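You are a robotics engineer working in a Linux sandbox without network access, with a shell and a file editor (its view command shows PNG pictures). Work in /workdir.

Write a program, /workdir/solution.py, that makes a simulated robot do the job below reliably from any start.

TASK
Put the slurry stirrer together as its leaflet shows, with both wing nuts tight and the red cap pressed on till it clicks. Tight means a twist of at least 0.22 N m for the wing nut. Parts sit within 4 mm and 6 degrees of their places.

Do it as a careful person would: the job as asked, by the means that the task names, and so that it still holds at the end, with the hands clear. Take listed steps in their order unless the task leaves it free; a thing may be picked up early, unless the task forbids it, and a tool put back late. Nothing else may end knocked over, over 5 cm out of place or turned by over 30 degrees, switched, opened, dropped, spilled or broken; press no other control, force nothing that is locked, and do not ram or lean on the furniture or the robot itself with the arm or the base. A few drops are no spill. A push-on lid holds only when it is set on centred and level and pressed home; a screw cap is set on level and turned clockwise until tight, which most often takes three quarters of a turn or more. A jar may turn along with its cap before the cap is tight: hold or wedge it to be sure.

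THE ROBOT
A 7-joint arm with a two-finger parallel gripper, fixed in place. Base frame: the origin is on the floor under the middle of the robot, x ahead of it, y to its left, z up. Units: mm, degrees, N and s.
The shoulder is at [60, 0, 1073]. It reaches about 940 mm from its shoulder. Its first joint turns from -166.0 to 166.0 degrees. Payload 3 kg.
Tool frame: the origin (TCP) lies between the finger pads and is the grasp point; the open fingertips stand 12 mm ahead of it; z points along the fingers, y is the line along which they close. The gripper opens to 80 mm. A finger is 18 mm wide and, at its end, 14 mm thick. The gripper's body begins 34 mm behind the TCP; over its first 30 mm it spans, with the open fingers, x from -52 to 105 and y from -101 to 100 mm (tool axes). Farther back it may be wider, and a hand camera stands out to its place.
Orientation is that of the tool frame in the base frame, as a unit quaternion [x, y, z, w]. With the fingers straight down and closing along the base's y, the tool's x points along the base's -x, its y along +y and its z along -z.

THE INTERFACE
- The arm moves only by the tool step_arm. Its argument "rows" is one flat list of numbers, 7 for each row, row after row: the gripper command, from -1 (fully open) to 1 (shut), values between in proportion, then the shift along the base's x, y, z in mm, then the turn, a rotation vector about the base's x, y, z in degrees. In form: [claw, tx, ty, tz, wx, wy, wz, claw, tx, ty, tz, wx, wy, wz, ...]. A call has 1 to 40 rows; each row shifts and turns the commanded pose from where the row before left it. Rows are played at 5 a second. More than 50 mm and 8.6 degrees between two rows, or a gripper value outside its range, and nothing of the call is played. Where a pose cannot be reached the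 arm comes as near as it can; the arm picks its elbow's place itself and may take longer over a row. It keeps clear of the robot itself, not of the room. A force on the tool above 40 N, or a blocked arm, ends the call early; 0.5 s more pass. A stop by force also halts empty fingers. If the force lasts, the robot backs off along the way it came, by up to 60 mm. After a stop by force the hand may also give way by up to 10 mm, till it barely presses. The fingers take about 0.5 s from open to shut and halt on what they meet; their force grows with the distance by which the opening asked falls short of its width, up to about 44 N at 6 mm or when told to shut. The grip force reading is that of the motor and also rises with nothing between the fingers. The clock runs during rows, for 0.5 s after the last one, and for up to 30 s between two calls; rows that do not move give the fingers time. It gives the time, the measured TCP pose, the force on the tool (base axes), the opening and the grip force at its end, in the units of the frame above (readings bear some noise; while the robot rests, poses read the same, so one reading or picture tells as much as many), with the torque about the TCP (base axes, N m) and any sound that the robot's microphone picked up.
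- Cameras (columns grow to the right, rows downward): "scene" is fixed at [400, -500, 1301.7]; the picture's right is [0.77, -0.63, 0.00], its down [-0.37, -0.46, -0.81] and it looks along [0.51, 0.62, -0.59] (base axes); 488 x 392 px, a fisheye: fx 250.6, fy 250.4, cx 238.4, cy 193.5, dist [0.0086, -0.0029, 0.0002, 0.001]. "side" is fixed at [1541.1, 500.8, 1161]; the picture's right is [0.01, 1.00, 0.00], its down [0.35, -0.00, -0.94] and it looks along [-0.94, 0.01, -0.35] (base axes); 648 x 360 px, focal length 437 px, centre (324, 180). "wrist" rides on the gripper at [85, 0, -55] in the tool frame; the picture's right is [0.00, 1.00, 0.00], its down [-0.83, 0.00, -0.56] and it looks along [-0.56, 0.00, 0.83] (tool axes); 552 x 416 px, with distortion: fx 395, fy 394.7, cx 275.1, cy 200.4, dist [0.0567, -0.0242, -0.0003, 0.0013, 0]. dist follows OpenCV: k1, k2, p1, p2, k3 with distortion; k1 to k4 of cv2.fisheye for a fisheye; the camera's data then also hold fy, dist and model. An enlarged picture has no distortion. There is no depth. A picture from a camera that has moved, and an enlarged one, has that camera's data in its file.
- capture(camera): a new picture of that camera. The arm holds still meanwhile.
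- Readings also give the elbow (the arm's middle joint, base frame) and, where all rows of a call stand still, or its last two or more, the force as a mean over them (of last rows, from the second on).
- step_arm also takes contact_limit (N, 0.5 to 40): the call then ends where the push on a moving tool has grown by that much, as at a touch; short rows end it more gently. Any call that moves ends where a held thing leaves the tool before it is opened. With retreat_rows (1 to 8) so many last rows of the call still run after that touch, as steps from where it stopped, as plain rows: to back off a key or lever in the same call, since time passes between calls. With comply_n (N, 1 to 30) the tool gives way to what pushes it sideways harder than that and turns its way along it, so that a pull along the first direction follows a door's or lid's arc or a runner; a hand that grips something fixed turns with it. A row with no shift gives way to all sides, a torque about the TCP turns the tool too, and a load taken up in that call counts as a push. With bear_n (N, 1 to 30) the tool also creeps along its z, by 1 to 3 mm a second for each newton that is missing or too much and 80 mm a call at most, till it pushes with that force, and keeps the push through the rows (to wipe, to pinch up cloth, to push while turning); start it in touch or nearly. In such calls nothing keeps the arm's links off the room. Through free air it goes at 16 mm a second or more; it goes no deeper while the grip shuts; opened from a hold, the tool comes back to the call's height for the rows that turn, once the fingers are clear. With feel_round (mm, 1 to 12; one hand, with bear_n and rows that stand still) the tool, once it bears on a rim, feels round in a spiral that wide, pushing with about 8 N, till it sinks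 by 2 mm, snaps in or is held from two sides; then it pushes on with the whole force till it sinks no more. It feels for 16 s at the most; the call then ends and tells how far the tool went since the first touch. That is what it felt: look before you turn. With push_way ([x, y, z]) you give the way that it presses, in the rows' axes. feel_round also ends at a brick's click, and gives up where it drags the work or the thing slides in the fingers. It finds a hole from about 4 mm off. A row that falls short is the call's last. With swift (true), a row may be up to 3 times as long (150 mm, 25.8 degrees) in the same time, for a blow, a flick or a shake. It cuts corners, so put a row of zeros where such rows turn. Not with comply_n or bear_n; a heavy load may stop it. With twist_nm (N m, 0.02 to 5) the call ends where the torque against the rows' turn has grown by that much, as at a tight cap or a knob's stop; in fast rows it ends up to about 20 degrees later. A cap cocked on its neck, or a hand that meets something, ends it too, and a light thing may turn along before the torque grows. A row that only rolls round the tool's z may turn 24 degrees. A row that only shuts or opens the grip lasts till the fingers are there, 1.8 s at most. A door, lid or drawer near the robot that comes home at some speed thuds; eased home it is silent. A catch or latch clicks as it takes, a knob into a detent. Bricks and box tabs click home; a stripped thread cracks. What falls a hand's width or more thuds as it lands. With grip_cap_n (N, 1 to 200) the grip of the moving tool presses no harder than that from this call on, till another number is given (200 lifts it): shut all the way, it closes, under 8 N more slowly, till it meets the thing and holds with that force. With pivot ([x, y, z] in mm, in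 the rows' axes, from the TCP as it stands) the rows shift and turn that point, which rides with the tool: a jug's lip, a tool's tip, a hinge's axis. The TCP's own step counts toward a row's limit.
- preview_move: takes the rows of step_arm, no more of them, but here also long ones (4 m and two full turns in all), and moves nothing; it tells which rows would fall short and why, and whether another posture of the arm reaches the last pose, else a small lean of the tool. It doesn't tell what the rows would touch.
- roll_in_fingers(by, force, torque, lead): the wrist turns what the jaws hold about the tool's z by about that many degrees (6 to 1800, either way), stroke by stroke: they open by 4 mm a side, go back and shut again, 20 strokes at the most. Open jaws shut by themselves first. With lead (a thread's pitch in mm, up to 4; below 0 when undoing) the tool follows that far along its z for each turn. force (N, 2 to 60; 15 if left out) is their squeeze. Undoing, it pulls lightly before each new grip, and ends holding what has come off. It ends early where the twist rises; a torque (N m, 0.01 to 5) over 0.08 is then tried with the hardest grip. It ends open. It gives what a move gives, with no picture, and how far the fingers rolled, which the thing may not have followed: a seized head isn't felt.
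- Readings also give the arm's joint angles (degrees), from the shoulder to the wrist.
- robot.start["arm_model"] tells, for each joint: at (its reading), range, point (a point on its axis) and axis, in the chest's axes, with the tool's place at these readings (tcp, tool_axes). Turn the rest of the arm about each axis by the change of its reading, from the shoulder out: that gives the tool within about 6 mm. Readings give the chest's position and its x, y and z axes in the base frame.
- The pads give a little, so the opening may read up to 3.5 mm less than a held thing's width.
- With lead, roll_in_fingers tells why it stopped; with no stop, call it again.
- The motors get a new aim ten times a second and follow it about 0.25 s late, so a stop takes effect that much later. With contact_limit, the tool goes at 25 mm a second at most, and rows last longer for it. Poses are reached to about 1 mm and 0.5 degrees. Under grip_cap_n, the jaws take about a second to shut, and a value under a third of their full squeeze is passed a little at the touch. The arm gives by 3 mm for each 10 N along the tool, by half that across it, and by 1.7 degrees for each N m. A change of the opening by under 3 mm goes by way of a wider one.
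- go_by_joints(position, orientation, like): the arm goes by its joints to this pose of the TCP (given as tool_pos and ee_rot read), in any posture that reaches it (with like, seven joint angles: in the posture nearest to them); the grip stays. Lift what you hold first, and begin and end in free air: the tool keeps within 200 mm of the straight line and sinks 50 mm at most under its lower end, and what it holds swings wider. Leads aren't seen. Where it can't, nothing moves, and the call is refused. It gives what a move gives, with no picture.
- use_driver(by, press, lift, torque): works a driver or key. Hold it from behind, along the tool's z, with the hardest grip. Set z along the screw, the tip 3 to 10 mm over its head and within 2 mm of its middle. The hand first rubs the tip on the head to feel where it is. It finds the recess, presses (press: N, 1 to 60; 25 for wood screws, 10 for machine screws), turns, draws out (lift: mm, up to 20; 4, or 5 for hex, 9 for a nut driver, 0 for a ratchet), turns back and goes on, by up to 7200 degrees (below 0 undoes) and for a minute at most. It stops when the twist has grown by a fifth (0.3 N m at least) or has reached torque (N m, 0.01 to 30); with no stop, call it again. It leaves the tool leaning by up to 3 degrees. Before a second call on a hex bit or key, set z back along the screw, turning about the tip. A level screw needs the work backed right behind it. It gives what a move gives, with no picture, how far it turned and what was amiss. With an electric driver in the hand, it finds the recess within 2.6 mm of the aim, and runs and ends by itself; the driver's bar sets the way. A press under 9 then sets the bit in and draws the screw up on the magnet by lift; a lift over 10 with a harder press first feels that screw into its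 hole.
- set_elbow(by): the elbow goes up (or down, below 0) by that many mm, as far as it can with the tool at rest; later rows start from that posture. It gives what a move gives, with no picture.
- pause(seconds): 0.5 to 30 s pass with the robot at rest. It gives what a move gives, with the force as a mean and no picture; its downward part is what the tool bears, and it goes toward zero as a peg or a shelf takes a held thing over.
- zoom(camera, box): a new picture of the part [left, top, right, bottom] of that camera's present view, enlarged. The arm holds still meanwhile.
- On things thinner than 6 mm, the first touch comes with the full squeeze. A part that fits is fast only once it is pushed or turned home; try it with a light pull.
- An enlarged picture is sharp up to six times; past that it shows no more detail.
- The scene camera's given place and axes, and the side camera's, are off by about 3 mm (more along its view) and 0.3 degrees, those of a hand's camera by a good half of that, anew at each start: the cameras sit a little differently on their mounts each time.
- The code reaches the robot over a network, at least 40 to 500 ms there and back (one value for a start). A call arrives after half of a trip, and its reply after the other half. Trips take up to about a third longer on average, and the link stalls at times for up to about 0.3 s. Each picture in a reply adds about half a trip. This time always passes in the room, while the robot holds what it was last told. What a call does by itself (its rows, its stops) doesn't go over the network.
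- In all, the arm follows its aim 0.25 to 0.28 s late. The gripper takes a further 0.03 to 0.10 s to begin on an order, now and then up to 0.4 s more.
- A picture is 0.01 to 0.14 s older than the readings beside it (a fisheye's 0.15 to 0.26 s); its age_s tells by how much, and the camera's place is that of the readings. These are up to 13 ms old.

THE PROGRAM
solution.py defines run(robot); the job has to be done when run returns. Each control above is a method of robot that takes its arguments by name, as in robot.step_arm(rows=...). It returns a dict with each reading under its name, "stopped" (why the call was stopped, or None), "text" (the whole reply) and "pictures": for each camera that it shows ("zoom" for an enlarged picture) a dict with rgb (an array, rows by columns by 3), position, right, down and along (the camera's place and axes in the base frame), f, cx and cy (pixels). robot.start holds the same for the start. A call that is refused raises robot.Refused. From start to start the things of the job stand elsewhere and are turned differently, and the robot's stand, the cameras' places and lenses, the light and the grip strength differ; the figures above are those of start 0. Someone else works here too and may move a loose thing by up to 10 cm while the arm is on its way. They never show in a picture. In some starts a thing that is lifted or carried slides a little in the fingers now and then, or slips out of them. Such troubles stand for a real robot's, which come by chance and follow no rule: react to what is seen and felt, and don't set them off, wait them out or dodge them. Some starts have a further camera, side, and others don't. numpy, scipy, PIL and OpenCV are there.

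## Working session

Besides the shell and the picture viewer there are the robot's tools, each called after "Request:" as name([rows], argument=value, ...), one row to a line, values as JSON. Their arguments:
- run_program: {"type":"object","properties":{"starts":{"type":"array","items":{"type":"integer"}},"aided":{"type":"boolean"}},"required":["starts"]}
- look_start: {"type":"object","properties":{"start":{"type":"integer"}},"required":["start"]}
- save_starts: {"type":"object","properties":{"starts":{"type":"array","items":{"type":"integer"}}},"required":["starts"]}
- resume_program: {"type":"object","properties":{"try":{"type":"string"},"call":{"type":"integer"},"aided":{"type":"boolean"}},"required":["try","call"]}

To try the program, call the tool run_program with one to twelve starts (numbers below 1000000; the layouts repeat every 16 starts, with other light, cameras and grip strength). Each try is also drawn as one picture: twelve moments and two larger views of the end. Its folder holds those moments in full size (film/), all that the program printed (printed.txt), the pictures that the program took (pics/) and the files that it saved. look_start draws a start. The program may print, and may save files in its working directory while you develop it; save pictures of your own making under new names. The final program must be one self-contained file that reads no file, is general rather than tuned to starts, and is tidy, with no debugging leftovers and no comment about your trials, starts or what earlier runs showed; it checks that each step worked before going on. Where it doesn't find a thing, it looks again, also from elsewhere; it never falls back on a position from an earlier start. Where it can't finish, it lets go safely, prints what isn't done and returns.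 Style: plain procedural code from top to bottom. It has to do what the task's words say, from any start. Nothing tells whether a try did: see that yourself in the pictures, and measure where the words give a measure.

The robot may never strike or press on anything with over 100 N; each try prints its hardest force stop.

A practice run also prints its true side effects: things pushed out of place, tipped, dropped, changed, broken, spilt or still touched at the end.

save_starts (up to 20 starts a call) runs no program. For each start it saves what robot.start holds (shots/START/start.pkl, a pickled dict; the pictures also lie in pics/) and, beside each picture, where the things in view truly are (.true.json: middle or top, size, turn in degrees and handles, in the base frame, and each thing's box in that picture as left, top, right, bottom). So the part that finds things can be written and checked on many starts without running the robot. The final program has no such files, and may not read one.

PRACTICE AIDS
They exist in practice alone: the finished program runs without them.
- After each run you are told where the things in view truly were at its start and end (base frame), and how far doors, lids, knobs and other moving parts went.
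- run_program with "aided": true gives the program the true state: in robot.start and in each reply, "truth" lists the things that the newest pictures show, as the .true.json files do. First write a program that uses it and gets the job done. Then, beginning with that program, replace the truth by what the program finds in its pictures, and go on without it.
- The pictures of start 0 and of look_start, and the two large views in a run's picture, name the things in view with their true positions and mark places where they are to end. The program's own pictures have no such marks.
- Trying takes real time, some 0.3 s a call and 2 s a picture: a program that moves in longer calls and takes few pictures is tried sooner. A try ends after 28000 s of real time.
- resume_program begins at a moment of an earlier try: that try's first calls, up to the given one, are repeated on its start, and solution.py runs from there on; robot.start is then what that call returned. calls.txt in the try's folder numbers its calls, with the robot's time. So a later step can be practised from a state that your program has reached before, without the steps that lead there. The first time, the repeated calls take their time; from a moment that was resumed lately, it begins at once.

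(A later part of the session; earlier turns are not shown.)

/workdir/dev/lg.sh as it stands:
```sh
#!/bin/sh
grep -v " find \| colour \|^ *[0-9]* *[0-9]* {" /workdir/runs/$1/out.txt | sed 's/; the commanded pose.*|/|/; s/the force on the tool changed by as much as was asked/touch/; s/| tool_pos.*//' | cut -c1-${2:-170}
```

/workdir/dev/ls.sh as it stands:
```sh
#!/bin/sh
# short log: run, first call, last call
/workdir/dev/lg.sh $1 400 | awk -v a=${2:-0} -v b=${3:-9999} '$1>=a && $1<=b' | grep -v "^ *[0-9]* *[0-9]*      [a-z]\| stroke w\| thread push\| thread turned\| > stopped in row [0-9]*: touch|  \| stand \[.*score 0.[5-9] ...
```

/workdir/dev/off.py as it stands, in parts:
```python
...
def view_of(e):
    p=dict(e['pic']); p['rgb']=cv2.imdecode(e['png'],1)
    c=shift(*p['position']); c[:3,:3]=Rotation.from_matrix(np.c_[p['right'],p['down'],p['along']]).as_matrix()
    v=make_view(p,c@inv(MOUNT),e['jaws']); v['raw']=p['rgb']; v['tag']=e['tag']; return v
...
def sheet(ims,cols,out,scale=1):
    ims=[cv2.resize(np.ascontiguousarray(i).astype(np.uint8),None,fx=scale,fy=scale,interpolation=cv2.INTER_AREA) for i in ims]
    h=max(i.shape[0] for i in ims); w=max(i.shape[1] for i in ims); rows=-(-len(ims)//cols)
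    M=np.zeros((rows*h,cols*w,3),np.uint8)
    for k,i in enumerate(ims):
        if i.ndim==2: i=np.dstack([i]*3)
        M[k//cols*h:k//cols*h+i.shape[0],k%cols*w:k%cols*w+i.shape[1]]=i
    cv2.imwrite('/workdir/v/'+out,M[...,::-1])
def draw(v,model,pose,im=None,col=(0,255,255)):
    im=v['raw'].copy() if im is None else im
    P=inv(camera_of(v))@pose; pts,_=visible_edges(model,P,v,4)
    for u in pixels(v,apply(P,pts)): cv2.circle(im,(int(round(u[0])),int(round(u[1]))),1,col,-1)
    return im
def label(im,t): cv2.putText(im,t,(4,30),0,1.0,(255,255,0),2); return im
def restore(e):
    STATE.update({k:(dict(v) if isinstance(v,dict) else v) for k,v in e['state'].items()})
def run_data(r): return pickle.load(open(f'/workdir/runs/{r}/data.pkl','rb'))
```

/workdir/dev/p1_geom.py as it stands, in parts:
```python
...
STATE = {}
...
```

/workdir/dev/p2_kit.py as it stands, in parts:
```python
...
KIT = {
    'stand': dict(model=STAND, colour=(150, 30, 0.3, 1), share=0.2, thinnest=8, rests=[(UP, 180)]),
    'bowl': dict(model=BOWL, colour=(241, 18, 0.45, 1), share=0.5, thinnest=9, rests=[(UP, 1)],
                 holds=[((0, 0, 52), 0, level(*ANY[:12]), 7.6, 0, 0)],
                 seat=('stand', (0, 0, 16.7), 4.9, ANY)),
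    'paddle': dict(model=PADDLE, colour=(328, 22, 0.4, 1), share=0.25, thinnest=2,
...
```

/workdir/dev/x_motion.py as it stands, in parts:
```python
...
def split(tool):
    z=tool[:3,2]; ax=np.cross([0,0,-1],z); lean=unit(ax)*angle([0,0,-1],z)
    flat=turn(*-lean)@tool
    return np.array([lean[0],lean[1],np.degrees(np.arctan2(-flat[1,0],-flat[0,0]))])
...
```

```bash
cd /workdir; sed -i 's/grep -v "^ \*\[0-9\]\* \*\[0-9\]\*      \[a-z\]/grep -v "^ *[0-9]* *[0-9]*     [a-z]/' dev/ls.sh; dev/ls.sh 021_start37 90 420 | grep -v "inspected.*score 0.[01]"; echo; dev/ls.sh 021_start42 170 760| grep -v "inspected.*score 0.[01]"
```

```text
 91 174 bowl hold 7.60 [-0. 0. 52.] cost 43.27 doubt 0 pick [22. 0. 90.] place [22. 6. 105.] at [-0. -0. 12.] tilt 0
 96 200 bowl before the grasp [0.04 -0.98 0.8 0.33 -0.39 0.58] score 0.56
 99 207 bowl reached, off by [-0.14 -0.29 -2.5 -0.1 0.15 0.24]
 100 208 bowl grasp width 7.50 of 7.60 force 35.20 [0.3, -1.0, 0.9]
 102 209 bowl in hand [-0.71 -0.18 2.01 1.01 0.56 0.6] score 0.76
 105 218 bowl in hand [0.16 0.36 0.03 -0.8 0.21 -0.29] score 0.82
 110 225 bowl insert [0. 0.] short -0.85 off [0.09 0.67 -0.85 0.1 -0.2 -0.1] [0.1, 0.0, 1.2]
 119 239 bowl inspected at [0.3 -0.26 11.19] tilt 0.10 yaw 59.54 score 0.60
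 119 239 DONE bowl
 121 239 paddle hold 12 [0. -0. 94.] cost 10.65 doubt 0 pick [0. -0. 158.] place [0. 0. 90.] at [0. -0. 15.] tilt 0
 125 253 paddle before the grasp [-0.24 -0.14 0.43 -0.09 -0.14 -0.03] score 0.62
 126 257 paddle reached, off by [0.23 -0.8 0.49 -0.02 -0.08 0.02]
 127 258 paddle grasp width 11.10 of 12 force 34.80 [0.6, 0.5, -0.6]
 129 259 paddle in hand [6.74 0.58 15.06 -0.6 -4.52 -0.82] score 0.28
 132 266 paddle in hand [-4.91 -0.1 12.75 0.66 4.12 0.32] score 0.63
 135 269 paddle in hand [-0.41 0.04 0.74 -0.01 0.23 -0.02] score 0.65
 141 279 paddle insert [0. 0.] short 1.63 off [0.8 1.01 1.63 -0.27 -0. 0.35] [-0.5, -0.1, 0.2]
 150 293 paddle inspected at [0.01 0.4 15.76] tilt 0.20 yaw 90.39 score 0.71
 150 293 DONE paddle
 152 293 bar hold 38 [90. -0. 15.] cost 57.91 doubt 0 pick [1. -0. 137.] place [0. -0. -45.] at [-0. -0. 97.] tilt 0
 157 310 bar before the grasp [-0.45 0.32 0.43 -0.28 0.19 -0.04] score 0.65
 159 316 bar reached, off by [0.42 -0.36 1.17 -0.03 -0.05 0.17]
 160 317 bar grasp width 37.90 of 38 force 35.60 [-1.0, 0.7, -0.3]
 162 318 bar in hand [1.14 0.24 -0.35 0.15 0.12 -0.12] score 0.69
 165 326 bar in hand [-0.55 -0.02 4.86 -0.14 -3. -0.01] score 0.73
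 168 329 bar in hand [0.04 0.01 -0. -0.15 0.01 -0.02] score 0.73
 169 329 bar base stand [0. 0. 0. 0. 0. 0.] score 0.00
 169 329 The bar: the stand is no longer where it was.
 174 355 bar set down; cost 19.52 lowest -0.57
 213 419 bar hold 38 [-36. 0. 17.] cost 39.13 doubt 0 pick [9. -5. 60.] place [5. 5. 135.] at [-0. -0. 97.] tilt 0
 218 446 bar before the grasp [-0.19 0.23 0.13 -2.15 1.49 0.04] score 0.74
 223 454 bar reached, off by [-0.32 0.47 0.27 0.17 0.07 0.05]
 224 455 bar grasp width 37.60 of 38 force 34.80 [-0.9, 0.0, -0.2]
 226 456 bar in hand [0.07 0.64 -0.32 -1.18 0.08 0.22] score 0.72
 229 462 bar in hand [-0.09 -0.05 -0.07 0.05 -0.09 0.01] score 0.70
 230 462 bar base stand [0. 0. 0. 0. 0. 0.] score 0.00
 230 462 The bar: the stand is no longer where it was.
 235 483 bar set down; cost 22.00 lowest 0.16
 274 544 bar hold 38 [-36. 0. 18.] cost 38.27 doubt 0 pick [9. 0. 59.] place [5. 5. 135.] at [-0. -0. 97.] tilt 0
 279 571 bar before the grasp [-0.03 -0.84 0.13 -0.41 -0.63 -0.04] score 0.70
 281 576 bar reached, off by [-0.11 -0.08 -0.28 0.27 0.09 0.1]
 282 578 bar grasp width 37.60 of 38 force 35.30 [0.4, 1.1, 0.8]
 284 579 bar in hand [22.6 1.52 19.27 20.08 0.09 0.38] score 0.46
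 285 581 > stopped in row 1: the held thing left the tool| [0.4, 0.3, 1.0] 0.00
 285 581 The bar: it slipped out of the fingers.
 324 642 bar hold 38 [-36. -0. 17.] cost 37.79 doubt 0 pick [6. -5. 57.] place [5. 5. 135.] at [-0. -0. 97.] tilt 0
 329 668 bar before the grasp [-0.55 -0.53 0.47 -0.01 0.42 -0.02] score 0.76
 332 674 bar reached, off by [-0.3 -0.27 -0.58 -0.22 -0.24 0.02]
 333 675 bar grasp width 37.40 of 38 force 34.70 [0.3, 0.6, 1.1]
 335 676 bar in hand [0.47 0.17 0.03 -0.13 -0.04 -0.3] score 0.72
 338 682 bar in hand [-0.11 -0.1 -0.03 1.09 -0.08 -0.16] score 0.68
 339 682 bar base stand [0. 0. 0. 0. 0. 0.] score 0.00
 339 682 The bar: the stand is no longer where it was.
 344 703 bar set down; cost 21.23 lowest -0.03
 383 762 bar hold 38 [-36. 0. 19.] cost 38.52 doubt 0 pick [9. -0. 60.] place [5. 5. 135.] at [-0. -0. 97.] tilt 0
 388 789 bar before the grasp [-0.07 -0.87 0.66 -0.48 -0.64 -0.02] score 0.71
 390 794 bar reached, off by [0.24 0.52 -0.36 -0.17 0.04 0.]
 391 796 bar grasp width 37.70 of 38 force 35.40 [0.2, 0.3, -0.2]
 393 797 bar in hand [0.33 -0.18 -0.18 0.5 0.05 0.05] score 0.70
 396 802 bar in hand [-0.04 -0.05 -0.04 0.45 -0.08 -0.06] score 0.66
 397 802 bar base stand [0. 0. 0. 0. 0. 0.] score 0.00
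 397 802 The bar: the stand is no longer where it was.
 402 823 bar set down; cost 21.11 lowest -0.34

 175 303 bar inspected at [-0.72 0.31 96.52] tilt 0.39 yaw -179.86 score 0.75
 175 303 DONE bar
 177 303 first nut hold 42 [0. -0. 21.] cost 23.94 doubt 0 pick [0. 0. 132.] place [-0. 0. 180.] at [-102. -0. 118.] tilt 0
 182 320 first nut before the grasp [-0.62 0.44 0.36 -0.11 -0.05 0.18] score 0.63
 184 324 first nut reached, off by [0.99 1.38 0.17 0.12 -0.14 0.18]
 185 325 first nut grasp width 41.10 of 42 force 41.10 [-0.2, -1.0, -0.9]
 187 326 first nut in hand [-0.35 -1.89 -0.54 0.81 0.32 0.13] score 0.57
 190 331 first nut in hand [0.03 -0.02 -0. 0.16 -0.02 0.32] score 0.58
 196 337 first nut insert [0. 0.] short -0.24 off [-0.59 0.08 -0.24 -0.12 0.27 -0.16] [-0.5, 0.9, 0.2]
 200 346 thread pull -7.60 time_s: 345.9 
 210 357 first nut inspected at [-102.05 -0.36 117.67] tilt 0.47 yaw 136.15 score 0.59
 214 366 first nut before the grasp [0.07 -0.18 -0.17 -0.15 -0.05 -0.1] score 0.60
 216 370 first nut reached, off by [-0.34 1.14 0.41 0.08 -0.03 -0.13]
 281 472 tighten [-0.02 -0.02 0.06 0.04 0.08 0.06 0.04 0.08 0.08 0.13 0.13 0.18 0.26 0.29 0.28 0.24 0.42 0.39 0.4] 16.70 [-5.1, -1.6, 2.4]
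 290 483 first nut inspected at [-101.85 -0.54 110.81] tilt 0.18 yaw 105.29 score 0.54
 290 483 DONE first nut
 292 483 second nut hold 42 [2. 7. 20.] cost 97.12 doubt 0 pick [21. -10. 65.] place [10. -46. 193.] at [155. -156. 3.] tilt 20
 297 502 second nut before the grasp [-0.13 0.28 0.33 -0.46 -0.49 -0.5] score 0.59
 298 506 second nut reached, off by [0.39 -1.1 0.24 0.31 -0.15 -0.1]
 299 507 second nut grasp width 39.80 of 42 force 41.10 [0.1, -1.5, -0.8]
 301 508 second nut in hand [-0.19 -0.36 -0.18 -0.69 0.57 -0.48] score 0.67
 304 518 second nut set down; cost 46.14 lowest -0.34
 313 528 preview [-0. -0. 165.14] would fall short: row 2, 3, 4 (row 2: joint 1 at its end (1 is at the shoulder); short by 39.0 mm and 5.0 
 315 528 preview [1.92 7.25 165.14] would fall short: row 2, 3, 4 (row 2: joint 1 at its end (1 is at the shoulder); short by 43.0 mm and 6.
 317 528 preview [-0. 0. 165.14] would fall short: row 2, 3, 4 (row 2: joint 1 at its end (1 is at the shoulder); short by 39.0 mm and 5.0 d
 319 528 preview [1.92 7.25 165.14] would fall short: row 2, 3, 4 (row 2: joint 1 at its end (1 is at the shoulder); short by 43.0 mm and 6.
 321 528 preview [-1.92 -7.25 165.14] would fall short: row 2, 3, 4 (row 2: joint 1 at its end (1 is at the shoulder); short by 34.0 mm and 
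 323 528 preview [-1.92 -7.25 165.14] would fall short: row 2, 3, 4 (row 2: joint 1 at its end (1 is at the shoulder); short by 34.0 mm and 
 325 528 preview [-0. 0. 165.14] would fall short: row 2, 3, 4 (row 2: joint 1 at its end (1 is at the shoulder); short by 39.0 mm and 5.0 d
 327 528 preview [-0. -0. 165.14] would fall short: row 2, 3, 4 (row 2: joint 1 at its end (1 is at the shoulder); short by 39.0 mm and 5.0 
 329 528 preview [1.92 7.25 165.14] would fall short: row 2, 3, 4 (row 2: joint 1 at its end (1 is at the shoulder); short by 44.0 mm and 6.
 331 528 preview [-0. 0. 165.14] would fall short: row 2, 3, 4 (row 2: joint 1 at its end (1 is at the shoulder); short by 39.0 mm and 5.0 d
 333 528 preview [-1.92 -7.25 165.14] would fall short: row 2, 3, 4 (row 2: joint 1 at its end (1 is at the shoulder); short by 35.0 mm and 
 335 528 preview [1.92 7.25 165.14] would fall short: row 2, 3, 4 (row 2: joint 1 at its end (1 is at the shoulder); short by 44.0 mm and 6.
 337 528 second nut hold 42 [-0. 1. 21.] cost 54.36 doubt 0 pick [7. -12. 31.] place [13. -7. 60.] at [223. -126. 0.] tilt 0
 342 553 second nut before the grasp [-1.56 -4.47 -4.48 -0.02 -0.14 0.3] score 0.03
 342 553 The second nut: it is no longer where it was.
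 381 595 preview [-0. -0. 165.13] would fall short: row 4, 5, 6 (row 4: joint 1 at its end (1 is at the shoulder); short by 16.0 mm and 1.0 
 383 595 preview [-0. 0. 165.13] would fall short: row 4, 5, 6 (row 4: joint 1 at its end (1 is at the shoulder); short by 16.0 mm and 1.0 d
 385 595 preview [1.92 7.25 165.13] would fall short: row 4, 5, 6 (row 4: joint 1 at its end (1 is at the shoulder); short by 21.0 mm and 2.
 387 595 preview [-1.92 -7.25 165.13] would fall short: row 4, 5, 6 (row 4: joint 1 at its end (1 is at the shoulder); short by 10.0 mm and 
 389 595 preview [1.92 7.25 165.13] would fall short: row 4, 5, 6 (row 4: joint 1 at its end (1 is at the shoulder); short by 21.0 mm and 2.
 391 595 preview [-0. 0. 165.13] would fall short: row 4, 5, 6 (row 4: joint 1 at its end (1 is at the shoulder); short by 16.0 mm and 1.0 d
 393 595 preview [-1.92 -7.25 165.13] would fall short: row 4, 5, 6 (row 4: joint 1 at its end (1 is at the shoulder); short by 10.0 mm and 
 395 595 preview [-0. -0. 165.13] would fall short: row 4, 5, 6 (row 4: joint 1 at its end (1 is at the shoulder); short by 16.0 mm and 1.0 
 397 595 preview [1.92 7.25 165.13] would fall short: row 4, 5, 6 (row 4: joint 1 at its end (1 is at the shoulder); short by 24.0 mm and 2.
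 398 595 preview [0.55 0.07 -62.17] would fall short: row 14 (row 14: joint 1, 7 at its end (1 is at the shoulder); short by 11.0 mm and 6.0
 400 595 preview [-1.92 -7.25 165.13] would fall short: row 4, 5, 6 (row 4: joint 1 at its end (1 is at the shoulder); short by 10.0 mm and 
 402 595 preview [-1.92 -7.25 165.13] would fall short: row 4, 5, 6 (row 4: joint 1 at its end (1 is at the shoulder); short by 10.0 mm and 
 404 595 preview [-0. -0. 165.13] would fall short: row 4, 5, 6 (row 4: joint 1 at its end (1 is at the shoulder); short by 16.0 mm and 1.0 
 406 595 preview [-0. 0. 165.13] would fall short: row 4, 5, 6 (row 4: joint 1 at its end (1 is at the shoulder); short by 16.0 mm and 1.0 d
 408 595 preview [1.92 7.25 165.13] would fall short: row 4, 5, 6 (row 4: joint 1 at its end (1 is at the shoulder); short by 21.0 mm and 2.
 410 595 preview [-1.92 -7.25 165.13] would fall short: row 4, 5, 6 (row 4: joint 1 at its end (1 is at the shoulder); short by 10.0 mm and 
 412 595 preview [1.92 7.25 165.13] would fall short: row 4, 5, 6 (row 4: joint 1 at its end (1 is at the shoulder); short by 21.0 mm and 2.
 414 595 preview [-0. 0. 165.13] would fall short: row 4, 5, 6 (row 4: joint 1 at its end (1 is at the shoulder); short by 16.0 mm and 1.0 d
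 416 595 preview [-1.92 -7.25 165.13] would fall short: row 4, 5, 6 (row 4: joint 1 at its end (1 is at the shoulder); short by 10.0 mm and 
 418 595 preview [-0. -0. 165.13] would fall short: row 4, 5, 6 (row 4: joint 1 at its end (1 is at the shoulder); short by 16.0 mm and 1.0 
 420 595 preview [1.92 7.25 165.13] would fall short: row 4, 5, 6 (row 4: joint 1 at its end (1 is at the shoulder); short by 24.0 mm and 2.
 421 595 preview [0.55 0.07 -62.17] would fall short: row 14 (row 14: joint 1, 7 at its end (1 is at the shoulder); short by 11.0 mm and 6.0
 423 595 preview [-1.92 -7.25 165.13] would fall short: row 4, 5, 6 (row 4: joint 1 at its end (1 is at the shoulder); short by 10.0 mm and 
 425 595 preview [-1.92 -7.25 165.13] would fall short: row 4, 5, 6 (row 4: joint 1 at its end (1 is at the shoulder); short by 10.0 mm and 
 427 595 preview [-0. -0. 165.13] would fall short: row 4, 5, 6 (row 4: joint 1 at its end (1 is at the shoulder); short by 16.0 mm and 1.0 
 429 595 preview [-0. 0. 165.13] would fall short: row 4, 5, 6 (row 4: joint 1 at its end (1 is at the shoulder); short by 16.0 mm and 1.0 d
 431 595 preview [1.92 7.25 165.13] would fall short: row 4, 5, 6 (row 4: joint 1 at its end (1 is at the shoulder); short by 21.0 mm and 2.
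 433 595 preview [-1.92 -7.25 165.13] would fall short: row 4, 5, 6 (row 4: joint 1 at its end (1 is at the shoulder); short by 10.0 mm and 
 435 595 preview [1.92 7.25 165.13] would fall short: row 4, 5, 6 (row 4: joint 1 at its end (1 is at the shoulder); short by 21.0 mm and 2.
 437 595 preview [-0. 0. 165.13] would fall short: row 4, 5, 6 (row 4: joint 1 at its end (1 is at the shoulder); short by 16.0 mm and 1.0 d
 439 595 preview [-1.92 -7.25 165.13] would fall short: row 4, 5, 6 (row 4: joint 1 at its end (1 is at the shoulder); short by 10.0 mm and 
 441 595 preview [-0. -0. 165.13] would fall short: row 4, 5, 6 (row 4: joint 1 at its end (1 is at the shoulder); short by 16.0 mm and 1.0 
 443 595 preview [1.92 7.25 165.13] would fall short: row 4, 5, 6 (row 4: joint 1 at its end (1 is at the shoulder); short by 24.0 mm and 2.
 444 595 preview [0.55 0.07 -62.17] would fall short: row 14 (row 14: joint 1, 7 at its end (1 is at the shoulder); short by 11.0 mm and 6.0
 446 595 preview [-1.92 -7.25 165.13] would fall short: row 4, 5, 6 (row 4: joint 1 at its end (1 is at the shoulder); short by 10.0 mm and 
 448 595 preview [-1.92 -7.25 165.13] would fall short: row 4, 5, 6 (row 4: joint 1 at its end (1 is at the shoulder); short by 10.0 mm and 
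 450 595 preview [-0. -0. 165.13] would fall short: row 4, 5, 6 (row 4: joint 1 at its end (1 is at the shoulder); short by 16.0 mm and 1.0 
 452 595 preview [-0. 0. 165.13] would fall short: row 4, 5, 6 (row 4: joint 1 at its end (1 is at the shoulder); short by 16.0 mm and 1.0 d
 454 595 preview [1.92 7.25 165.13] would fall short: row 4, 5, 6 (row 4: joint 1 at its end (1 is at the shoulder); short by 21.0 mm and 2.
 456 595 preview [-1.92 -7.25 165.13] would fall short: row 4, 5, 6 (row 4: joint 1 at its end (1 is at the shoulder); short by 10.0 mm and 
 458 595 preview [1.92 7.25 165.13] would fall short: row 4, 5, 6 (row 4: joint 1 at its end (1 is at the shoulder); short by 21.0 mm and 2.
 460 595 preview [-0. 0. 165.13] would fall short: row 4, 5, 6 (row 4: joint 1 at its end (1 is at the shoulder); short by 16.0 mm and 1.0 d
 462 595 preview [-1.92 -7.25 165.13] would fall short: row 4, 5, 6 (row 4: joint 1 at its end (1 is at the shoulder); short by 10.0 mm and 
 464 595 preview [-0. -0. 165.13] would fall short: row 4, 5, 6 (row 4: joint 1 at its end (1 is at the shoulder); short by 16.0 mm and 1.0 
 466 595 preview [1.92 7.25 165.13] would fall short: row 4, 5, 6 (row 4: joint 1 at its end (1 is at the shoulder); short by 24.0 mm and 2.
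 467 595 preview [0.55 0.07 -62.17] would fall short: row 14 (row 14: joint 1, 7 at its end (1 is at the shoulder); short by 11.0 mm and 6.0
 469 595 preview [-1.92 -7.25 165.13] would fall short: row 4, 5, 6 (row 4: joint 1 at its end (1 is at the shoulder); short by 10.0 mm and 
 471 595 preview [-1.92 -7.25 165.13] would fall short: row 4, 5, 6 (row 4: joint 1 at its end (1 is at the shoulder); short by 10.0 mm and 
 473 595 preview [-0. -0. 165.13] would fall short: row 4, 5, 6 (row 4: joint 1 at its end (1 is at the shoulder); short by 16.0 mm and 1.0 
 475 595 preview [-0. 0. 165.13] would fall short: row 4, 5, 6 (row 4: joint 1 at its end (1 is at the shoulder); short by 16.0 mm and 1.0 d
 477 595 preview [1.92 7.25 165.13] would fall short: row 4, 5, 6 (row 4: joint 1 at its end (1 is at the shoulder); short by 21.0 mm and 2.
 479 595 preview [-1.92 -7.25 165.13] would fall short: row 4, 5, 6 (row 4: joint 1 at its end (1 is at the shoulder); short by 10.0 mm and 
 481 595 preview [1.92 7.25 165.13] would fall short: row 4, 5, 6 (row 4: joint 1 at its end (1 is at the shoulder); short by 21.0 mm and 2.
 483 595 preview [-0. 0. 165.13] would fall short: row 4, 5, 6 (row 4: joint 1 at its end (1 is at the shoulder); short by 16.0 mm and 1.0 d
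 485 595 preview [-1.92 -7.25 165.13] would fall short: row 4, 5, 6 (row 4: joint 1 at its end (1 is at the shoulder); short by 10.0 mm and 
 487 595 preview [-0. -0. 165.13] would fall short: row 4, 5, 6 (row 4: joint 1 at its end (1 is at the shoulder); short by 16.0 mm and 1.0 
 489 595 preview [1.92 7.25 165.13] would fall short: row 4, 5, 6 (row 4: joint 1 at its end (1 is at the shoulder); short by 24.0 mm and 2.
 490 595 preview [0.55 0.07 -62.17] would fall short: row 14 (row 14: joint 1, 7 at its end (1 is at the shoulder); short by 11.0 mm and 6.0
 492 595 preview [-1.92 -7.25 165.13] would fall short: row 4, 5, 6 (row 4: joint 1 at its end (1 is at the shoulder); short by 10.0 mm and 
 494 595 preview [-1.92 -7.25 165.13] would fall short: row 4, 5, 6 (row 4: joint 1 at its end (1 is at the shoulder); short by 10.0 mm and 
 496 595 preview [-0. -0. 165.13] would fall short: row 4, 5, 6 (row 4: joint 1 at its end (1 is at the shoulder); short by 16.0 mm and 1.0 
 498 595 preview [-0. 0. 165.13] would fall short: row 4, 5, 6 (row 4: joint 1 at its end (1 is at the shoulder); short by 16.0 mm and 1.0 d
 500 595 preview [1.92 7.25 165.13] would fall short: row 4, 5, 6 (row 4: joint 1 at its end (1 is at the shoulder); short by 21.0 mm and 2.
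 502 595 preview [-1.92 -7.25 165.13] would fall short: row 4, 5, 6 (row 4: joint 1 at its end (1 is at the shoulder); short by 10.0 mm and 
 504 595 preview [1.92 7.25 165.13] would fall short: row 4, 5, 6 (row 4: joint 1 at its end (1 is at the shoulder); short by 21.0 mm and 2.
 506 595 preview [-0. 0. 165.13] would fall short: row 4, 5, 6 (row 4: joint 1 at its end (1 is at the shoulder); short by 16.0 mm and 1.0 d
 508 595 preview [-1.92 -7.25 165.13] would fall short: row 4, 5, 6 (row 4: joint 1 at its end (1 is at the shoulder); short by 10.0 mm and 
 510 595 preview [-0. -0. 165.13] would fall short: row 4, 5, 6 (row 4: joint 1 at its end (1 is at the shoulder); short by 16.0 mm and 1.0 
 512 595 preview [1.92 7.25 165.13] would fall short: row 4, 5, 6 (row 4: joint 1 at its end (1 is at the shoulder); short by 24.0 mm and 2.
 513 595 preview [0.55 0.07 -62.17] would fall short: row 14 (row 14: joint 1, 7 at its end (1 is at the shoulder); short by 11.0 mm and 6.0
 515 595 preview [-1.92 -7.25 165.13] would fall short: row 4, 5, 6 (row 4: joint 1 at its end (1 is at the shoulder); short by 10.0 mm and 
 517 595 preview [-1.92 -7.25 165.13] would fall short: row 4, 5, 6 (row 4: joint 1 at its end (1 is at the shoulder); short by 10.0 mm and 
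 519 595 preview [-0. -0. 165.13] would fall short: row 4, 5, 6 (row 4: joint 1 at its end (1 is at the shoulder); short by 16.0 mm and 1.0 
 521 595 preview [-0. 0. 165.13] would fall short: row 4, 5, 6 (row 4: joint 1 at its end (1 is at the shoulder); short by 16.0 mm and 1.0 d
 523 595 preview [1.92 7.25 165.13] would fall short: row 4, 5, 6 (row 4: joint 1 at its end (1 is at the shoulder); short by 21.0 mm and 2.
 525 595 preview [-1.92 -7.25 165.13] would fall short: row 4, 5, 6 (row 4: joint 1 at its end (1 is at the shoulder); short by 10.0 mm and 
 527 595 preview [1.92 7.25 165.13] would fall short: row 4, 5, 6 (row 4: joint 1 at its end (1 is at the shoulder); short by 21.0 mm and 2.
 529 595 preview [-0. 0. 165.13] would fall short: row 4, 5, 6 (row 4: joint 1 at its end (1 is at the shoulder); short by 16.0 mm and 1.0 d
 531 595 preview [-1.92 -7.25 165.13] would fall short: row 4, 5, 6 (row 4: joint 1 at its end (1 is at the shoulder); short by 10.0 mm and 
 533 595 preview [-0. -0. 165.13] would fall short: row 4, 5, 6 (row 4: joint 1 at its end (1 is at the shoulder); short by 16.0 mm and 1.0 
 535 595 preview [1.92 7.25 165.13] would fall short: row 4, 5, 6 (row 4: joint 1 at its end (1 is at the shoulder); short by 24.0 mm and 2.
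 536 595 preview [0.55 0.07 -62.17] would fall short: row 14 (row 14: joint 1, 7 at its end (1 is at the shoulder); short by 11.0 mm and 6.0
 538 595 preview [-1.92 -7.25 165.13] would fall short: row 4, 5, 6 (row 4: joint 1 at its end (1 is at the shoulder); short by 10.0 mm and 
 540 595 preview [-1.92 -7.25 165.13] would fall short: row 4, 5, 6 (row 4: joint 1 at its end (1 is at the shoulder); short by 10.0 mm and 
 542 595 preview [-0. -0. 165.13] would fall short: row 4, 5, 6 (row 4: joint 1 at its end (1 is at the shoulder); short by 16.0 mm and 1.0 
 544 595 preview [-0. 0. 165.13] would fall short: row 4, 5, 6 (row 4: joint 1 at its end (1 is at the shoulder); short by 16.0 mm and 1.0 d
 546 595 preview [1.92 7.25 165.13] would fall short: row 4, 5, 6 (row 4: joint 1 at its end (1 is at the shoulder); short by 21.0 mm and 2.
 548 595 preview [-1.92 -7.25 165.13] would fall short: row 4, 5, 6 (row 4: joint 1 at its end (1 is at the shoulder); short by 10.0 mm and 
 550 595 preview [1.92 7.25 165.13] would fall short: row 4, 5, 6 (row 4: joint 1 at its end (1 is at the shoulder); short by 21.0 mm and 2.
 552 595 preview [-0. 0. 165.13] would fall short: row 4, 5, 6 (row 4: joint 1 at its end (1 is at the shoulder); short by 16.0 mm and 1.0 d
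 554 595 preview [-1.92 -7.25 165.13] would fall short: row 4, 5, 6 (row 4: joint 1 at its end (1 is at the shoulder); short by 10.0 mm and 
 556 595 preview [-0. -0. 165.13] would fall short: row 4, 5, 6 (row 4: joint 1 at its end (1 is at the shoulder); short by 16.0 mm and 1.0 
 558 595 preview [1.92 7.25 165.13] would fall short: row 4, 5, 6 (row 4: joint 1 at its end (1 is at the shoulder); short by 24.0 mm and 2.
 559 595 preview [0.55 0.07 -62.17] would fall short: row 14 (row 14: joint 1, 7 at its end (1 is at the shoulder); short by 11.0 mm and 6.0
 561 595 preview [-1.92 -7.25 165.13] would fall short: row 4, 5, 6 (row 4: joint 1 at its end (1 is at the shoulder); short by 10.0 mm and 
 563 595 preview [-1.92 -7.25 165.13] would fall short: row 4, 5, 6 (row 4: joint 1 at its end (1 is at the shoulder); short by 10.0 mm and 
 563 595 The second nut: there is no room to take hold of it.
 601 676 second nut hold 42 [-0. -0. 21.] cost 10.97 doubt 0 pick [0. 0. 28.] place [-0. -0. 165.] at [102. -0. 118.] tilt 0
 606 703 second nut before the grasp [0.39 0.33 -0.57 -0.01 -0.59 -0.11] score 0.59
 608 708 second nut reached, off by [-0.1 0.17 0.13 0.21 -0.02 -0.03]
 609 709 second nut grasp width 41.20 of 42 force 40.80 [0.6, -0.1, -0.8]
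 611 710 second nut in hand [-0.14 0.14 -0.59 0.37 0.5 0.34] score 0.55
 614 717 second nut in hand [-0.27 -0.03 0.19 0.09 -0.26 -0.06] score 0.57
 620 723 second nut insert [0. 0.] short -0.43 off [-0.55 0.3 -0.43 0.14 -0.23 0.16] [0.8, 0.0, -0.2]
 624 732 thread pull -5.00 time_s: 732.2 
 634 744 second nut inspected at [102.48 -0.2 117.37] tilt 0.48 yaw 119.92 score 0.61
 638 752 second nut before the grasp [-0.66 -0.23 0.32 -0.09 -0.03 0.39] score 0.66
 640 757 second nut reached, off by [-0.6 -0.68 -0.47 0.23 0.26 -0.43]
 704 858 tighten [0.08 -0.01 -0.01 -0.04 -0.08 0.05 0.08 0.1 0.09 0.08 0.11 0.11 0.23 0.3 0.2 0.3 0.3 0.49] 16.60 [0.7, 1.4, -0.1]
 713 868 second nut inspected at [102.2 -0.56 110.77] tilt 0.40 yaw 93.59 score 0.64
 713 868 DONE second nut
 713 868 The crank: there is no room to take hold of it.
 751 918 crank hold 21.80 [-0. 0. 14.] cost 20.11 doubt 0 pick [-1. 0. 151.] place [-0. 0. 135.] at [-1. -0. 114.] tilt 0
 756 944 crank before the grasp [-0.41 -0.03 0.65 0.54 -0.27 0.37] score 0.64
 760 951 crank reached, off by [0.65 0.32 -0.76 -0.35 0.15 0.13]
```

```bash
cd /workdir; sed -i 's/| sed .s\/  \*\/ \/g;/| grep -v " preview \\|inspected.*score 0.[01]\\|thread pull -[3-9]" | sed '"'"'s\/  *\/ \/g;/' dev/ls.sh; cat dev/ls.sh; dev/ls.sh 021_start42 752; echo; dev/ls.sh 021_start41 170 | grep -v "reached, off\|before the grasp.*0.[4-9][0-9]$\|in hand.*0.[4-9][0-9]$"; echo; dev/ls.sh 021_start43 90 | grep -v "reached, off\|before the grasp.*0.[4-9][0-9]$\|in hand.*0.[4-9][0-9]$"
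```

```text
#!/bin/sh
# short log: run, first call, last call
/workdir/dev/lg.sh $1 400 | awk -v a=${2:-0} -v b=${3:-9999} '$1>=a && $1<=b' | grep -v "^ *[0-9]* *[0-9]*     [a-z]\| stroke w\| thread push\| thread turned\| > stopped in row [0-9]*: touch|  \| stand \[.*score 0.[5-9]\| base .*score 0.[4-9]\| torque grew" | grep -v " preview \|inspected.*score 0.[01]\|thread pull -[3-9]" | sed 's/  */ /g; s/\[ /[/g; s/ \]/]/g; s/| lowest.*//' | cut -c1-${4:-140}
 756 944 crank before the grasp [-0.41 -0.03 0.65 0.54 -0.27 0.37] score 0.64
 760 951 crank reached, off by [0.65 0.32 -0.76 -0.35 0.15 0.13]
 761 952 crank grasp width 21.30 of 21.80 force 40.90 [-0.6, -0.6, 0.5]
 763 953 crank in hand [-3.07 -0.27 -3.76 0.4 -8.13 -0.29] score 0.30
 766 963 crank set down; cost 22.74 lowest -0.76
 775 974 crank hold 21.80 [0. 0. 15.] cost 18.43 doubt 0 pick [0. 0. -30.] place [-0. 0. 135.] at [-1. -0. 114.] tilt 0
 780 992 crank before the grasp [0.14 -0.7 0.68 -0.18 0.03 0.17] score 0.57
 783 998 crank reached, off by [0.46 -1.29 0.36 0.21 0.04 -0.04]
 784 999 crank grasp width 21.40 of 21.80 force 41.00 [0.6, -0.2, -0.4]
 786 1000 crank in hand [0.3 -1. -0.19 0.63 -0.38 0.48] score 0.44
 789 1008 crank in hand [0.04 -0.07 -0. -0.04 0.02 0.01] score 0.48
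 790 1008 crank base paddle [0. 0. 0. 0. 0. 0.] score 0.00
 790 1008 The crank: the paddle is no longer where it was.
 795 1030 crank set down; cost 12.47 lowest 5.90
 834 1079 crank hold 21.80 [0. 0. 15.] cost 18.73 doubt 0 pick [-1. 1. -29.] place [-0. 0. 135.] at [-1. -0. 114.] tilt 0
 839 1110 crank before the grasp [0.08 0.51 0.26 1.01 -0.52 -0.17] score 0.58
 841 1115 crank reached, off by [1.02 0.94 -0.58 0.14 0.25 0.03]
 842 1116 crank grasp width 21.20 of 21.80 force 41.10 [-0.5, -0.1, -0.9]
 844 1117 crank in hand [-0.62 1.58 -0.23 -0.94 -0.23 -0.49] score 0.45
 847 1124 crank in hand [-3.85 0.19 -5.11 0.62 -9.07 0.01] score 0.28
 847 1124 The crank: it has shifted in the fingers.
 852 1147 crank set down; cost 22.39 lowest 4.30
 891 1196 crank hold 21.80 [-0. 0. 14.] cost 18.12 doubt 0 pick [-1. 1. -30.] place [-0. 0. 135.] at [-1. -1. 114.] tilt 0
 896 1226 crank before the grasp [-0.2 0.16 -0.57 0.97 -0.73 -0.19] score 0.58
 898 1231 crank reached, off by [0.18 -0.24 -1.58 0.08 -0.09 -0.38]
 899 1232 crank grasp width 21.30 of 21.80 force 41.30 [-0.7, 0.9, 0.6]
 901 1233 crank in hand [-1.49 0.13 -0.13 -1.19 -0.34 0.45] score 0.44
 904 1241 crank in hand [0.36 0.09 -0.15 0.19 0.09 -0.23] score 0.48
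 905 1241 crank base paddle [0. 0. 0. 0. 0. 0.] score 0.00
 905 1241 The crank: the paddle is no longer where it was.
 910 1262 crank set down; cost 12.56 lowest 2.82

 180 308 paddle insert [0. 0.] short 2.09 off [0.1 -0.61 2.09 0.18 -0.25 0.2] [-0.2, -1.2, -0.1]
 189 321 paddle inspected at [-0.55 0.18 15.99] tilt 0.27 yaw 90.05 score 0.69
 189 321 DONE paddle
 191 321 bar hold 38 [36. 0. 15.] cost 31.38 doubt 0 pick [-4. -6. 152.] place [-5. -5. 135.] at [0. -0. 97.] tilt 0
 199 344 bar grasp width 37.40 of 38 force 29.00 [0.4, -0.8, 1.2]
 208 355 bar insert [0. 0.] short -0.76 off [0.05 -0.57 -0.76 -0.15 -0.34 0.07] [0.4, -0.3, 0.6]
 217 366 bar inspected at [-0.82 -0.79 96.77] tilt 0.35 yaw -179.97 score 0.72
 217 366 DONE bar
 219 366 first nut hold 42 [0. -1. 21.] cost 76.84 doubt 0 pick [27. 12. 114.] place [15. -26. 30.] at [-156. -154. 0.] tilt 0
 227 389 first nut grasp width 41.30 of 42 force 29.50 [-0.2, 0.9, -1.2]
 232 399 first nut set down; cost 21.19 lowest 3.74
 241 410 first nut hold 42 [-0. -0. 21.] cost 11.08 doubt 0 pick [0. -0. 30.] place [-0. -0. 180.] at [-102. -0. 118.] tilt 0
 252 438 first nut grasp width 41.20 of 42 force 28.80 [0.1, -0.2, 0.8]
 263 451 first nut insert [0. 0.] short 0.59 off [-0.28 -0.78 0.59 0.51 0.09 0.03] [-0.2, 0.5, 1.0]
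 277 470 first nut inspected at [-101.77 -0.97 118.16] tilt 0.61 yaw 134.58 score 0.50
 347 582 tighten [-0.04 -0.02 -0.04 0.07 0.06 0.05 0.1 0.1 0.2 0.11 0.25 0.22 0.22 0.22 0.25 0.34 0.33 0.4 0.63] 16.90 [1.3, -0.4, 0.7]
 356 591 first nut inspected at [-102.01 -0.67 110.75] tilt 0.69 yaw 103.71 score 0.58
 356 591 DONE first nut
 358 591 second nut hold 13 [-0. 17. 7.] cost 200.15 doubt 0 pick [17. 5. 107.] place [4. 17. 168.] at [-231. -115. 9.] tilt 90
 366 612 second nut grasp width 12.40 of 13 force 29.20 [-0.2, -0.7, 0.3]
 371 621 second nut set down; cost 115.96 lowest -0.20
 380 632 second nut hold 42 [-2. 7. 20.] cost 93.26 doubt 0 pick [30. -6. 78.] place [17. -47. 200.] at [-156. -155. 2.] tilt 10
 389 661 second nut grasp width 40.60 of 42 force 29.00 [0.7, -0.4, 0.1]
 394 671 second nut set down; cost 36.77 lowest -0.45
 403 683 second nut hold 42 [-0. -0. 21.] cost 11.11 doubt 0 pick [0. 1. 0.] place [-0. -0. 165.] at [102. -0. 118.] tilt 0
 411 712 second nut grasp width 41.10 of 42 force 29.30 [-0.1, 0.0, -0.5]
 422 725 second nut insert [0. 0.] short -0.05 off [-0.55 -0.06 -0.05 0.11 -0.17 0.15] [-0.2, 0.4, 1.1]
 426 734 thread pull -2.50 time_s: 734.1 
 436 744 second nut inspected at [102.01 -0.8 117.7] tilt 0.63 yaw 119.25 score 0.55
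 509 863 tighten [-0.03 -0.02 0.03 0.05 0.04 0.07 0.07 0.09 0.09 0.19 0.21 0.2 0.17 0.13 0.21 0.19 0.3 0.35 0.56 0.59] 17.20 [-0.6, 2.1, 0.9
 518 872 second nut inspected at [102.13 -0.59 110.69] tilt 0.35 yaw 85.59 score 0.60
 518 872 DONE second nut
 520 872 crank hold 21.80 [0. 0. 14.] cost 20.81 doubt 0 pick [-1. 1. -10.] place [-0. 0. 135.] at [-1. -0. 114.] tilt 0
 528 895 crank grasp width 21.20 of 21.80 force 28.80 [0.4, 0.6, 1.0]
 531 899 > stopped in row 9: the held thing left the tool| [0.0, 1.1, 0.1] 0.00
 531 899 The crank: it slipped out of the fingers.
 580 946 crank hold 19 [55. 7. 32.] cost 206.47 doubt 0 pick [24. 7. 113.] place [1. 25. 183.] at [171. -114. 11.] tilt 87
 588 978 crank grasp width 17.70 of 19 force 29.00 [1.1, -0.3, -0.5]
 593 988 crank set down; cost 119.67 lowest -0.57
 602 999 crank hold 19 [55. 8. 35.] cost 123.91 doubt 0 pick [23. -26. 34.] place [26. -45. 210.] at [63. -166. 0.] tilt 0
 610 1029 crank grasp width 17.20 of 19 force 28.80 [-0.5, -1.0, 0.7]
 615 1042 crank set down; cost 28.56 lowest -0.97
 838 1052 The crank: there is no room to take hold of it.
 846 1083 crank inspected at [56.37 -16.31 99.34] tilt 2.71 yaw 179.55 score 0.20
 876 1114 crank hold 21.80 [0. -0. 14.] cost 35.00 doubt 0 pick [0. 1. 120.] place [0. -0. -45.] at [-1. 0. 115.] tilt 0
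 884 1144 crank grasp width 21.50 of 21.80 force 29.50 [-0.2, 0.5, -0.4]
 898 1162 crank insert [0. 0.] short -0.62 off [-0.82 0.38 -0.62 -0.14 -0.03 -0.15] [0.6, -0.6, 1.3]
 907 1172 crank inspected at [-2.48 0.2 114.2] tilt 2.31 yaw 0.58 score 0.52
 907 1172 DONE crank
 909 1172 cap hold 22 [-0. -0. 16.] cost 14.75 doubt 0 pick [-0. 1. -29.] place [-0. 0. 120.] at [-2. -0. 131.] tilt 0
 917 1195 cap grasp width 20.80 of 22 force 28.70 [-0.9, 0.0, -0.4]
 923 1203 cap base paddle [0.64 -0.35 -0.05 0. 0. 0.28] score 0.39
 928 1210 cap insert [0. 0.] short 0.37 off [-0.25 0.08 0.37 0.07 -0.21 0.12] [0.8, 0.6, 0.8]
 932 1214 > None | : snap [-0.5, -0.6, 10.5] 20.80
 933 1215 cap pressed 6.00 [-1.7, 0.1, 14.0]
 943 1226 cap inspected at [-2.65 -0.85 130.4] tilt 0.63 yaw 164.61 score 0.49
 943 1226 DONE cap
 943 1226 The stirrer is put together.

 92 158 bowl hold 7.60 [0. 0. 52.] cost 12.79 doubt 0 pick [0. 0. 0.] place [0. 0. 90.] at [-0. 0. 12.] tilt 0
 101 192 bowl grasp width 7.60 of 7.60 force 32.30 [0.6, 0.4, -0.4]
 106 204 bowl in hand [-0.7 0.47 2.18 -1.26 -0.81 -8.01] score 0.38
 109 208 bowl in hand [-0.08 0.06 0.12 0.01 -0.03 0.33] score 0.37
 110 210 The bowl: it slipped out of the fingers.
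 119 222 bowl inspected at [2.56 -0.26 11.2] tilt 0.16 yaw -0.14 score 0.59
 119 222 DONE bowl
 121 222 paddle hold 12 [-0. 0. 94.] cost 15.98 doubt 0 pick [2. -7. 197.] place [-7. -2. 105.] at [3. -0. 15.] tilt 0
 128 243 paddle grasp width 11.40 of 12 force 32.40 [0.6, 0.2, 0.4]
 137 259 paddle insert [0. 0.] short 2.34 off [0.65 0.41 2.34 0.05 -0.02 0.49] [0.0, -1.2, 0.1]
 146 271 paddle inspected at [2.25 0.72 15.75] tilt 0.09 yaw 0.34 score 0.71
 146 271 DONE paddle
 148 271 bar hold 38 [0. -0. 14.] cost 31.98 doubt 0 pick [-0. -0. 118.] place [-0. 0. 135.] at [-0. 0. 97.] tilt 0
 156 294 bar grasp width 37.60 of 38 force 31.40 [-0.8, 0.0, -0.2]
 162 299 bar base stand [0. 0. 0. 0. 0. 0.] score 0.00
 162 299 The bar: the stand is no longer where it was.
 167 319 bar set down; cost 22.09 lowest -0.89
 208 379 bar hold 38 [-35. 0. 15.] cost 32.03 doubt 0 pick [0. 0. 120.] place [-0. 0. 135.] at [-0. 0. 97.] tilt 0
 216 414 bar grasp width 37.50 of 38 force 32.30 [0.0, 1.3, 0.6]
 222 419 bar base stand [0. 0. 0. 0. 0. 0.] score 0.00
 222 419 The bar: the stand is no longer where it was.
 227 439 bar set down; cost 22.16 lowest -0.28
 270 507 bar hold 38 [35. -0. 15.] cost 31.61 doubt 0 pick [-1. 0. -30.] place [-0. 0. 135.] at [-0. 0. 97.] tilt 0
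 278 543 bar grasp width 37.30 of 38 force 32.40 [-0.6, -0.2, -0.7]
 292 562 bar insert [0. 0.] short -0.05 off [0.6 0.52 -0.05 -0.22 -0.13 -0.03] [-0.3, 0.5, 0.0]
 301 575 bar inspected at [-0.77 0.31 96.62] tilt 0.11 yaw -179.98 score 0.72
 301 575 DONE bar
 303 575 first nut hold 42 [-0. 0. 21.] cost 21.50 doubt 0 pick [7. -2. 73.] place [-2. 7. 195.] at [-102. 0. 118.] tilt 0
 311 598 first nut grasp width 41.10 of 42 force 32.30 [0.7, -0.3, -0.4]
 325 614 first nut insert [0. 0.] short -0.05 off [-0.39 -0.46 -0.05 0. 0.07 0.14] [-0.2, 0.3, 1.2]
 339 635 first nut inspected at [-102.04 -0.36 117.51] tilt 0.37 yaw -30.41 score 0.59
 410 762 tighten [0.03 0.02 0. 0.04 0.06 0.06 0.1 0.11 0.14 0.12 0.15 0.29 0.13 0.12 0.21 0.45 0.37 0.58 0.38] 16.90 [0.0, -2.2, 1.6]
 419 772 first nut inspected at [-101.95 -0.33 110.85] tilt 0.31 yaw 117.81 score 0.48
 419 772 DONE first nut
 421 772 second nut hold 42 [-0. 0. 23.] cost 15.25 doubt 0 pick [-1. 0. 204.] place [-0. 0. 165.] at [102. 0. 118.] tilt 0
 429 797 second nut grasp width 41.10 of 42 force 31.90 [-0.2, 0.2, -0.6]
 431 798 second nut in hand [10.14 0.27 6.38 17.03 5.3 1.79] score 0.20
 431 798 The second nut: it does not sit in the fingers as it should.
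 432 799 > stopped in row 1: the held thing left the tool| [1.0, 0.1, 0.0] 0.20
 432 799 The second nut: it slipped out of the fingers.
 471 855 second nut hold 13 [0. 17. 7.] cost 179.11 doubt 0 pick [6. -8. 152.] place [-2. 10. -56.] at [190. -133. 9.] tilt 81
 479 886 second nut grasp width 12.00 of 13 force 32.20 [0.3, -0.3, 0.2]
 482 889 > stopped in row 5: the held thing left the tool| [1.5, -0.3, -0.4] 0.00
 482 889 The second nut: it slipped out of the fingers.
 521 942 second nut hold 42 [-0. -0. 21.] cost 13.13 doubt 0 pick [-0. 0. 72.] place [-0. -0. 165.] at [102. 0. 118.] tilt 0
 529 976 second nut grasp width 41.10 of 42 force 31.80 [-0.1, -0.7, 0.6]
 540 989 second nut insert [0. 0.] short -0.16 off [-0.49 0.23 -0.16 0.02 -0.03 0.23] [-0.1, 0.4, 0.5]
 554 1010 second nut inspected at [102.39 -0.3 117.4] tilt 0.55 yaw -60.21 score 0.66
 616 1120 tighten [0.16 0.11 0.18 0.2 0.18 0.32 0.26 0.32 0.35 0.32] 17.10 [-2.5, -2.1, 3.0]
 625 1130 second nut inspected at [102.17 -0.41 110.61] tilt 0.47 yaw 89.77 score 0.62
 625 1130 DONE second nut
 627 1130 crank hold 19 [55. -0. 36.] cost 51.64 doubt 0 pick [7. 8. -34.] place [-0. -0. 150.] at [1. -1. 114.] tilt 0
 636 1155 crank grasp width 17.70 of 19 force 32.00 [0.1, -0.3, -0.5]
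 645 1170 crank insert [0. 0.] short 2.36 off [1.06 0.37 2.36 -0.13 0.13 0.03] [1.2, 0.2, 0.3]
 654 1183 crank inspected at [0.11 0.08 114.52] tilt 2.54 yaw 1.86 score 0.54
 654 1183 DONE crank
 656 1183 cap hold 22 [-0. -0. 16.] cost 25.21 doubt 0 pick [0. 0. -29.] place [-0. 0. 120.] at [0. -0. 131.] tilt 0
 664 1207 cap grasp width 21.00 of 22 force 32.30 [-0.3, 0.1, -0.2]
 675 1225 cap insert [0. 0.] short 0.21 off [0.33 0.15 0.21 0.09 -0.24 0.2] [-1.0, -1.0, 0.2]
 679 1229 > None | : snap [-1.2, 0.0, 7.5] 21.00
 680 1230 cap pressed 6.00 [-1.9, -2.7, 12.4]
 690 1245 cap inspected at [0.54 -0.19 130.] tilt 1.78 yaw -150.25 score 0.57
 690 1245 DONE cap
 690 1245 The stirrer is put together.
```

```bash
cd /workdir; cat > dev/t_show.py <<'EOF'
# t_show.py out cols scale RUN:call[:name] ...   draws the logged zooms with all known models
exec(open('/workdir/dev/off.py').read())
ims=[]; cache={}
for a in sys.argv[4:]:
    r,n=a.split(':')[:2]
    if r not in cache: cache[r]=run_data(r)
    e=min(cache[r]['log'],key=lambda e:abs(e['n']-int(n))); restore(e); v=view_of(e); im=v['raw'].copy()
    P=dict(STATE['poses'])
    if STATE['held']: P[STATE['held']]=v['tool']@STATE['grip']
    for k in a.split(':')[2:]:
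        if k in P: draw(v,KIT[k]['model'],P[k],im)
    ims.append(label(im,'%s:%d %s'%(r[-2:],e['n'],e['tag'][0][:9])))
sheet(ims,int(sys.argv[2]),sys.argv[1],float(sys.argv[3]))
EOF
python3 dev/t_show.py a.png 3 0.75 021_start37:169:stand 021_start37:230:stand 021_start43:162:stand 021_start42:790:paddle 021_start42:763:crank 021_start42:847:crank 021_start33:359:"second nut" 021_start32:177:"first nut" 021_start32:287:"first nut"
```

```text
(no output)
```

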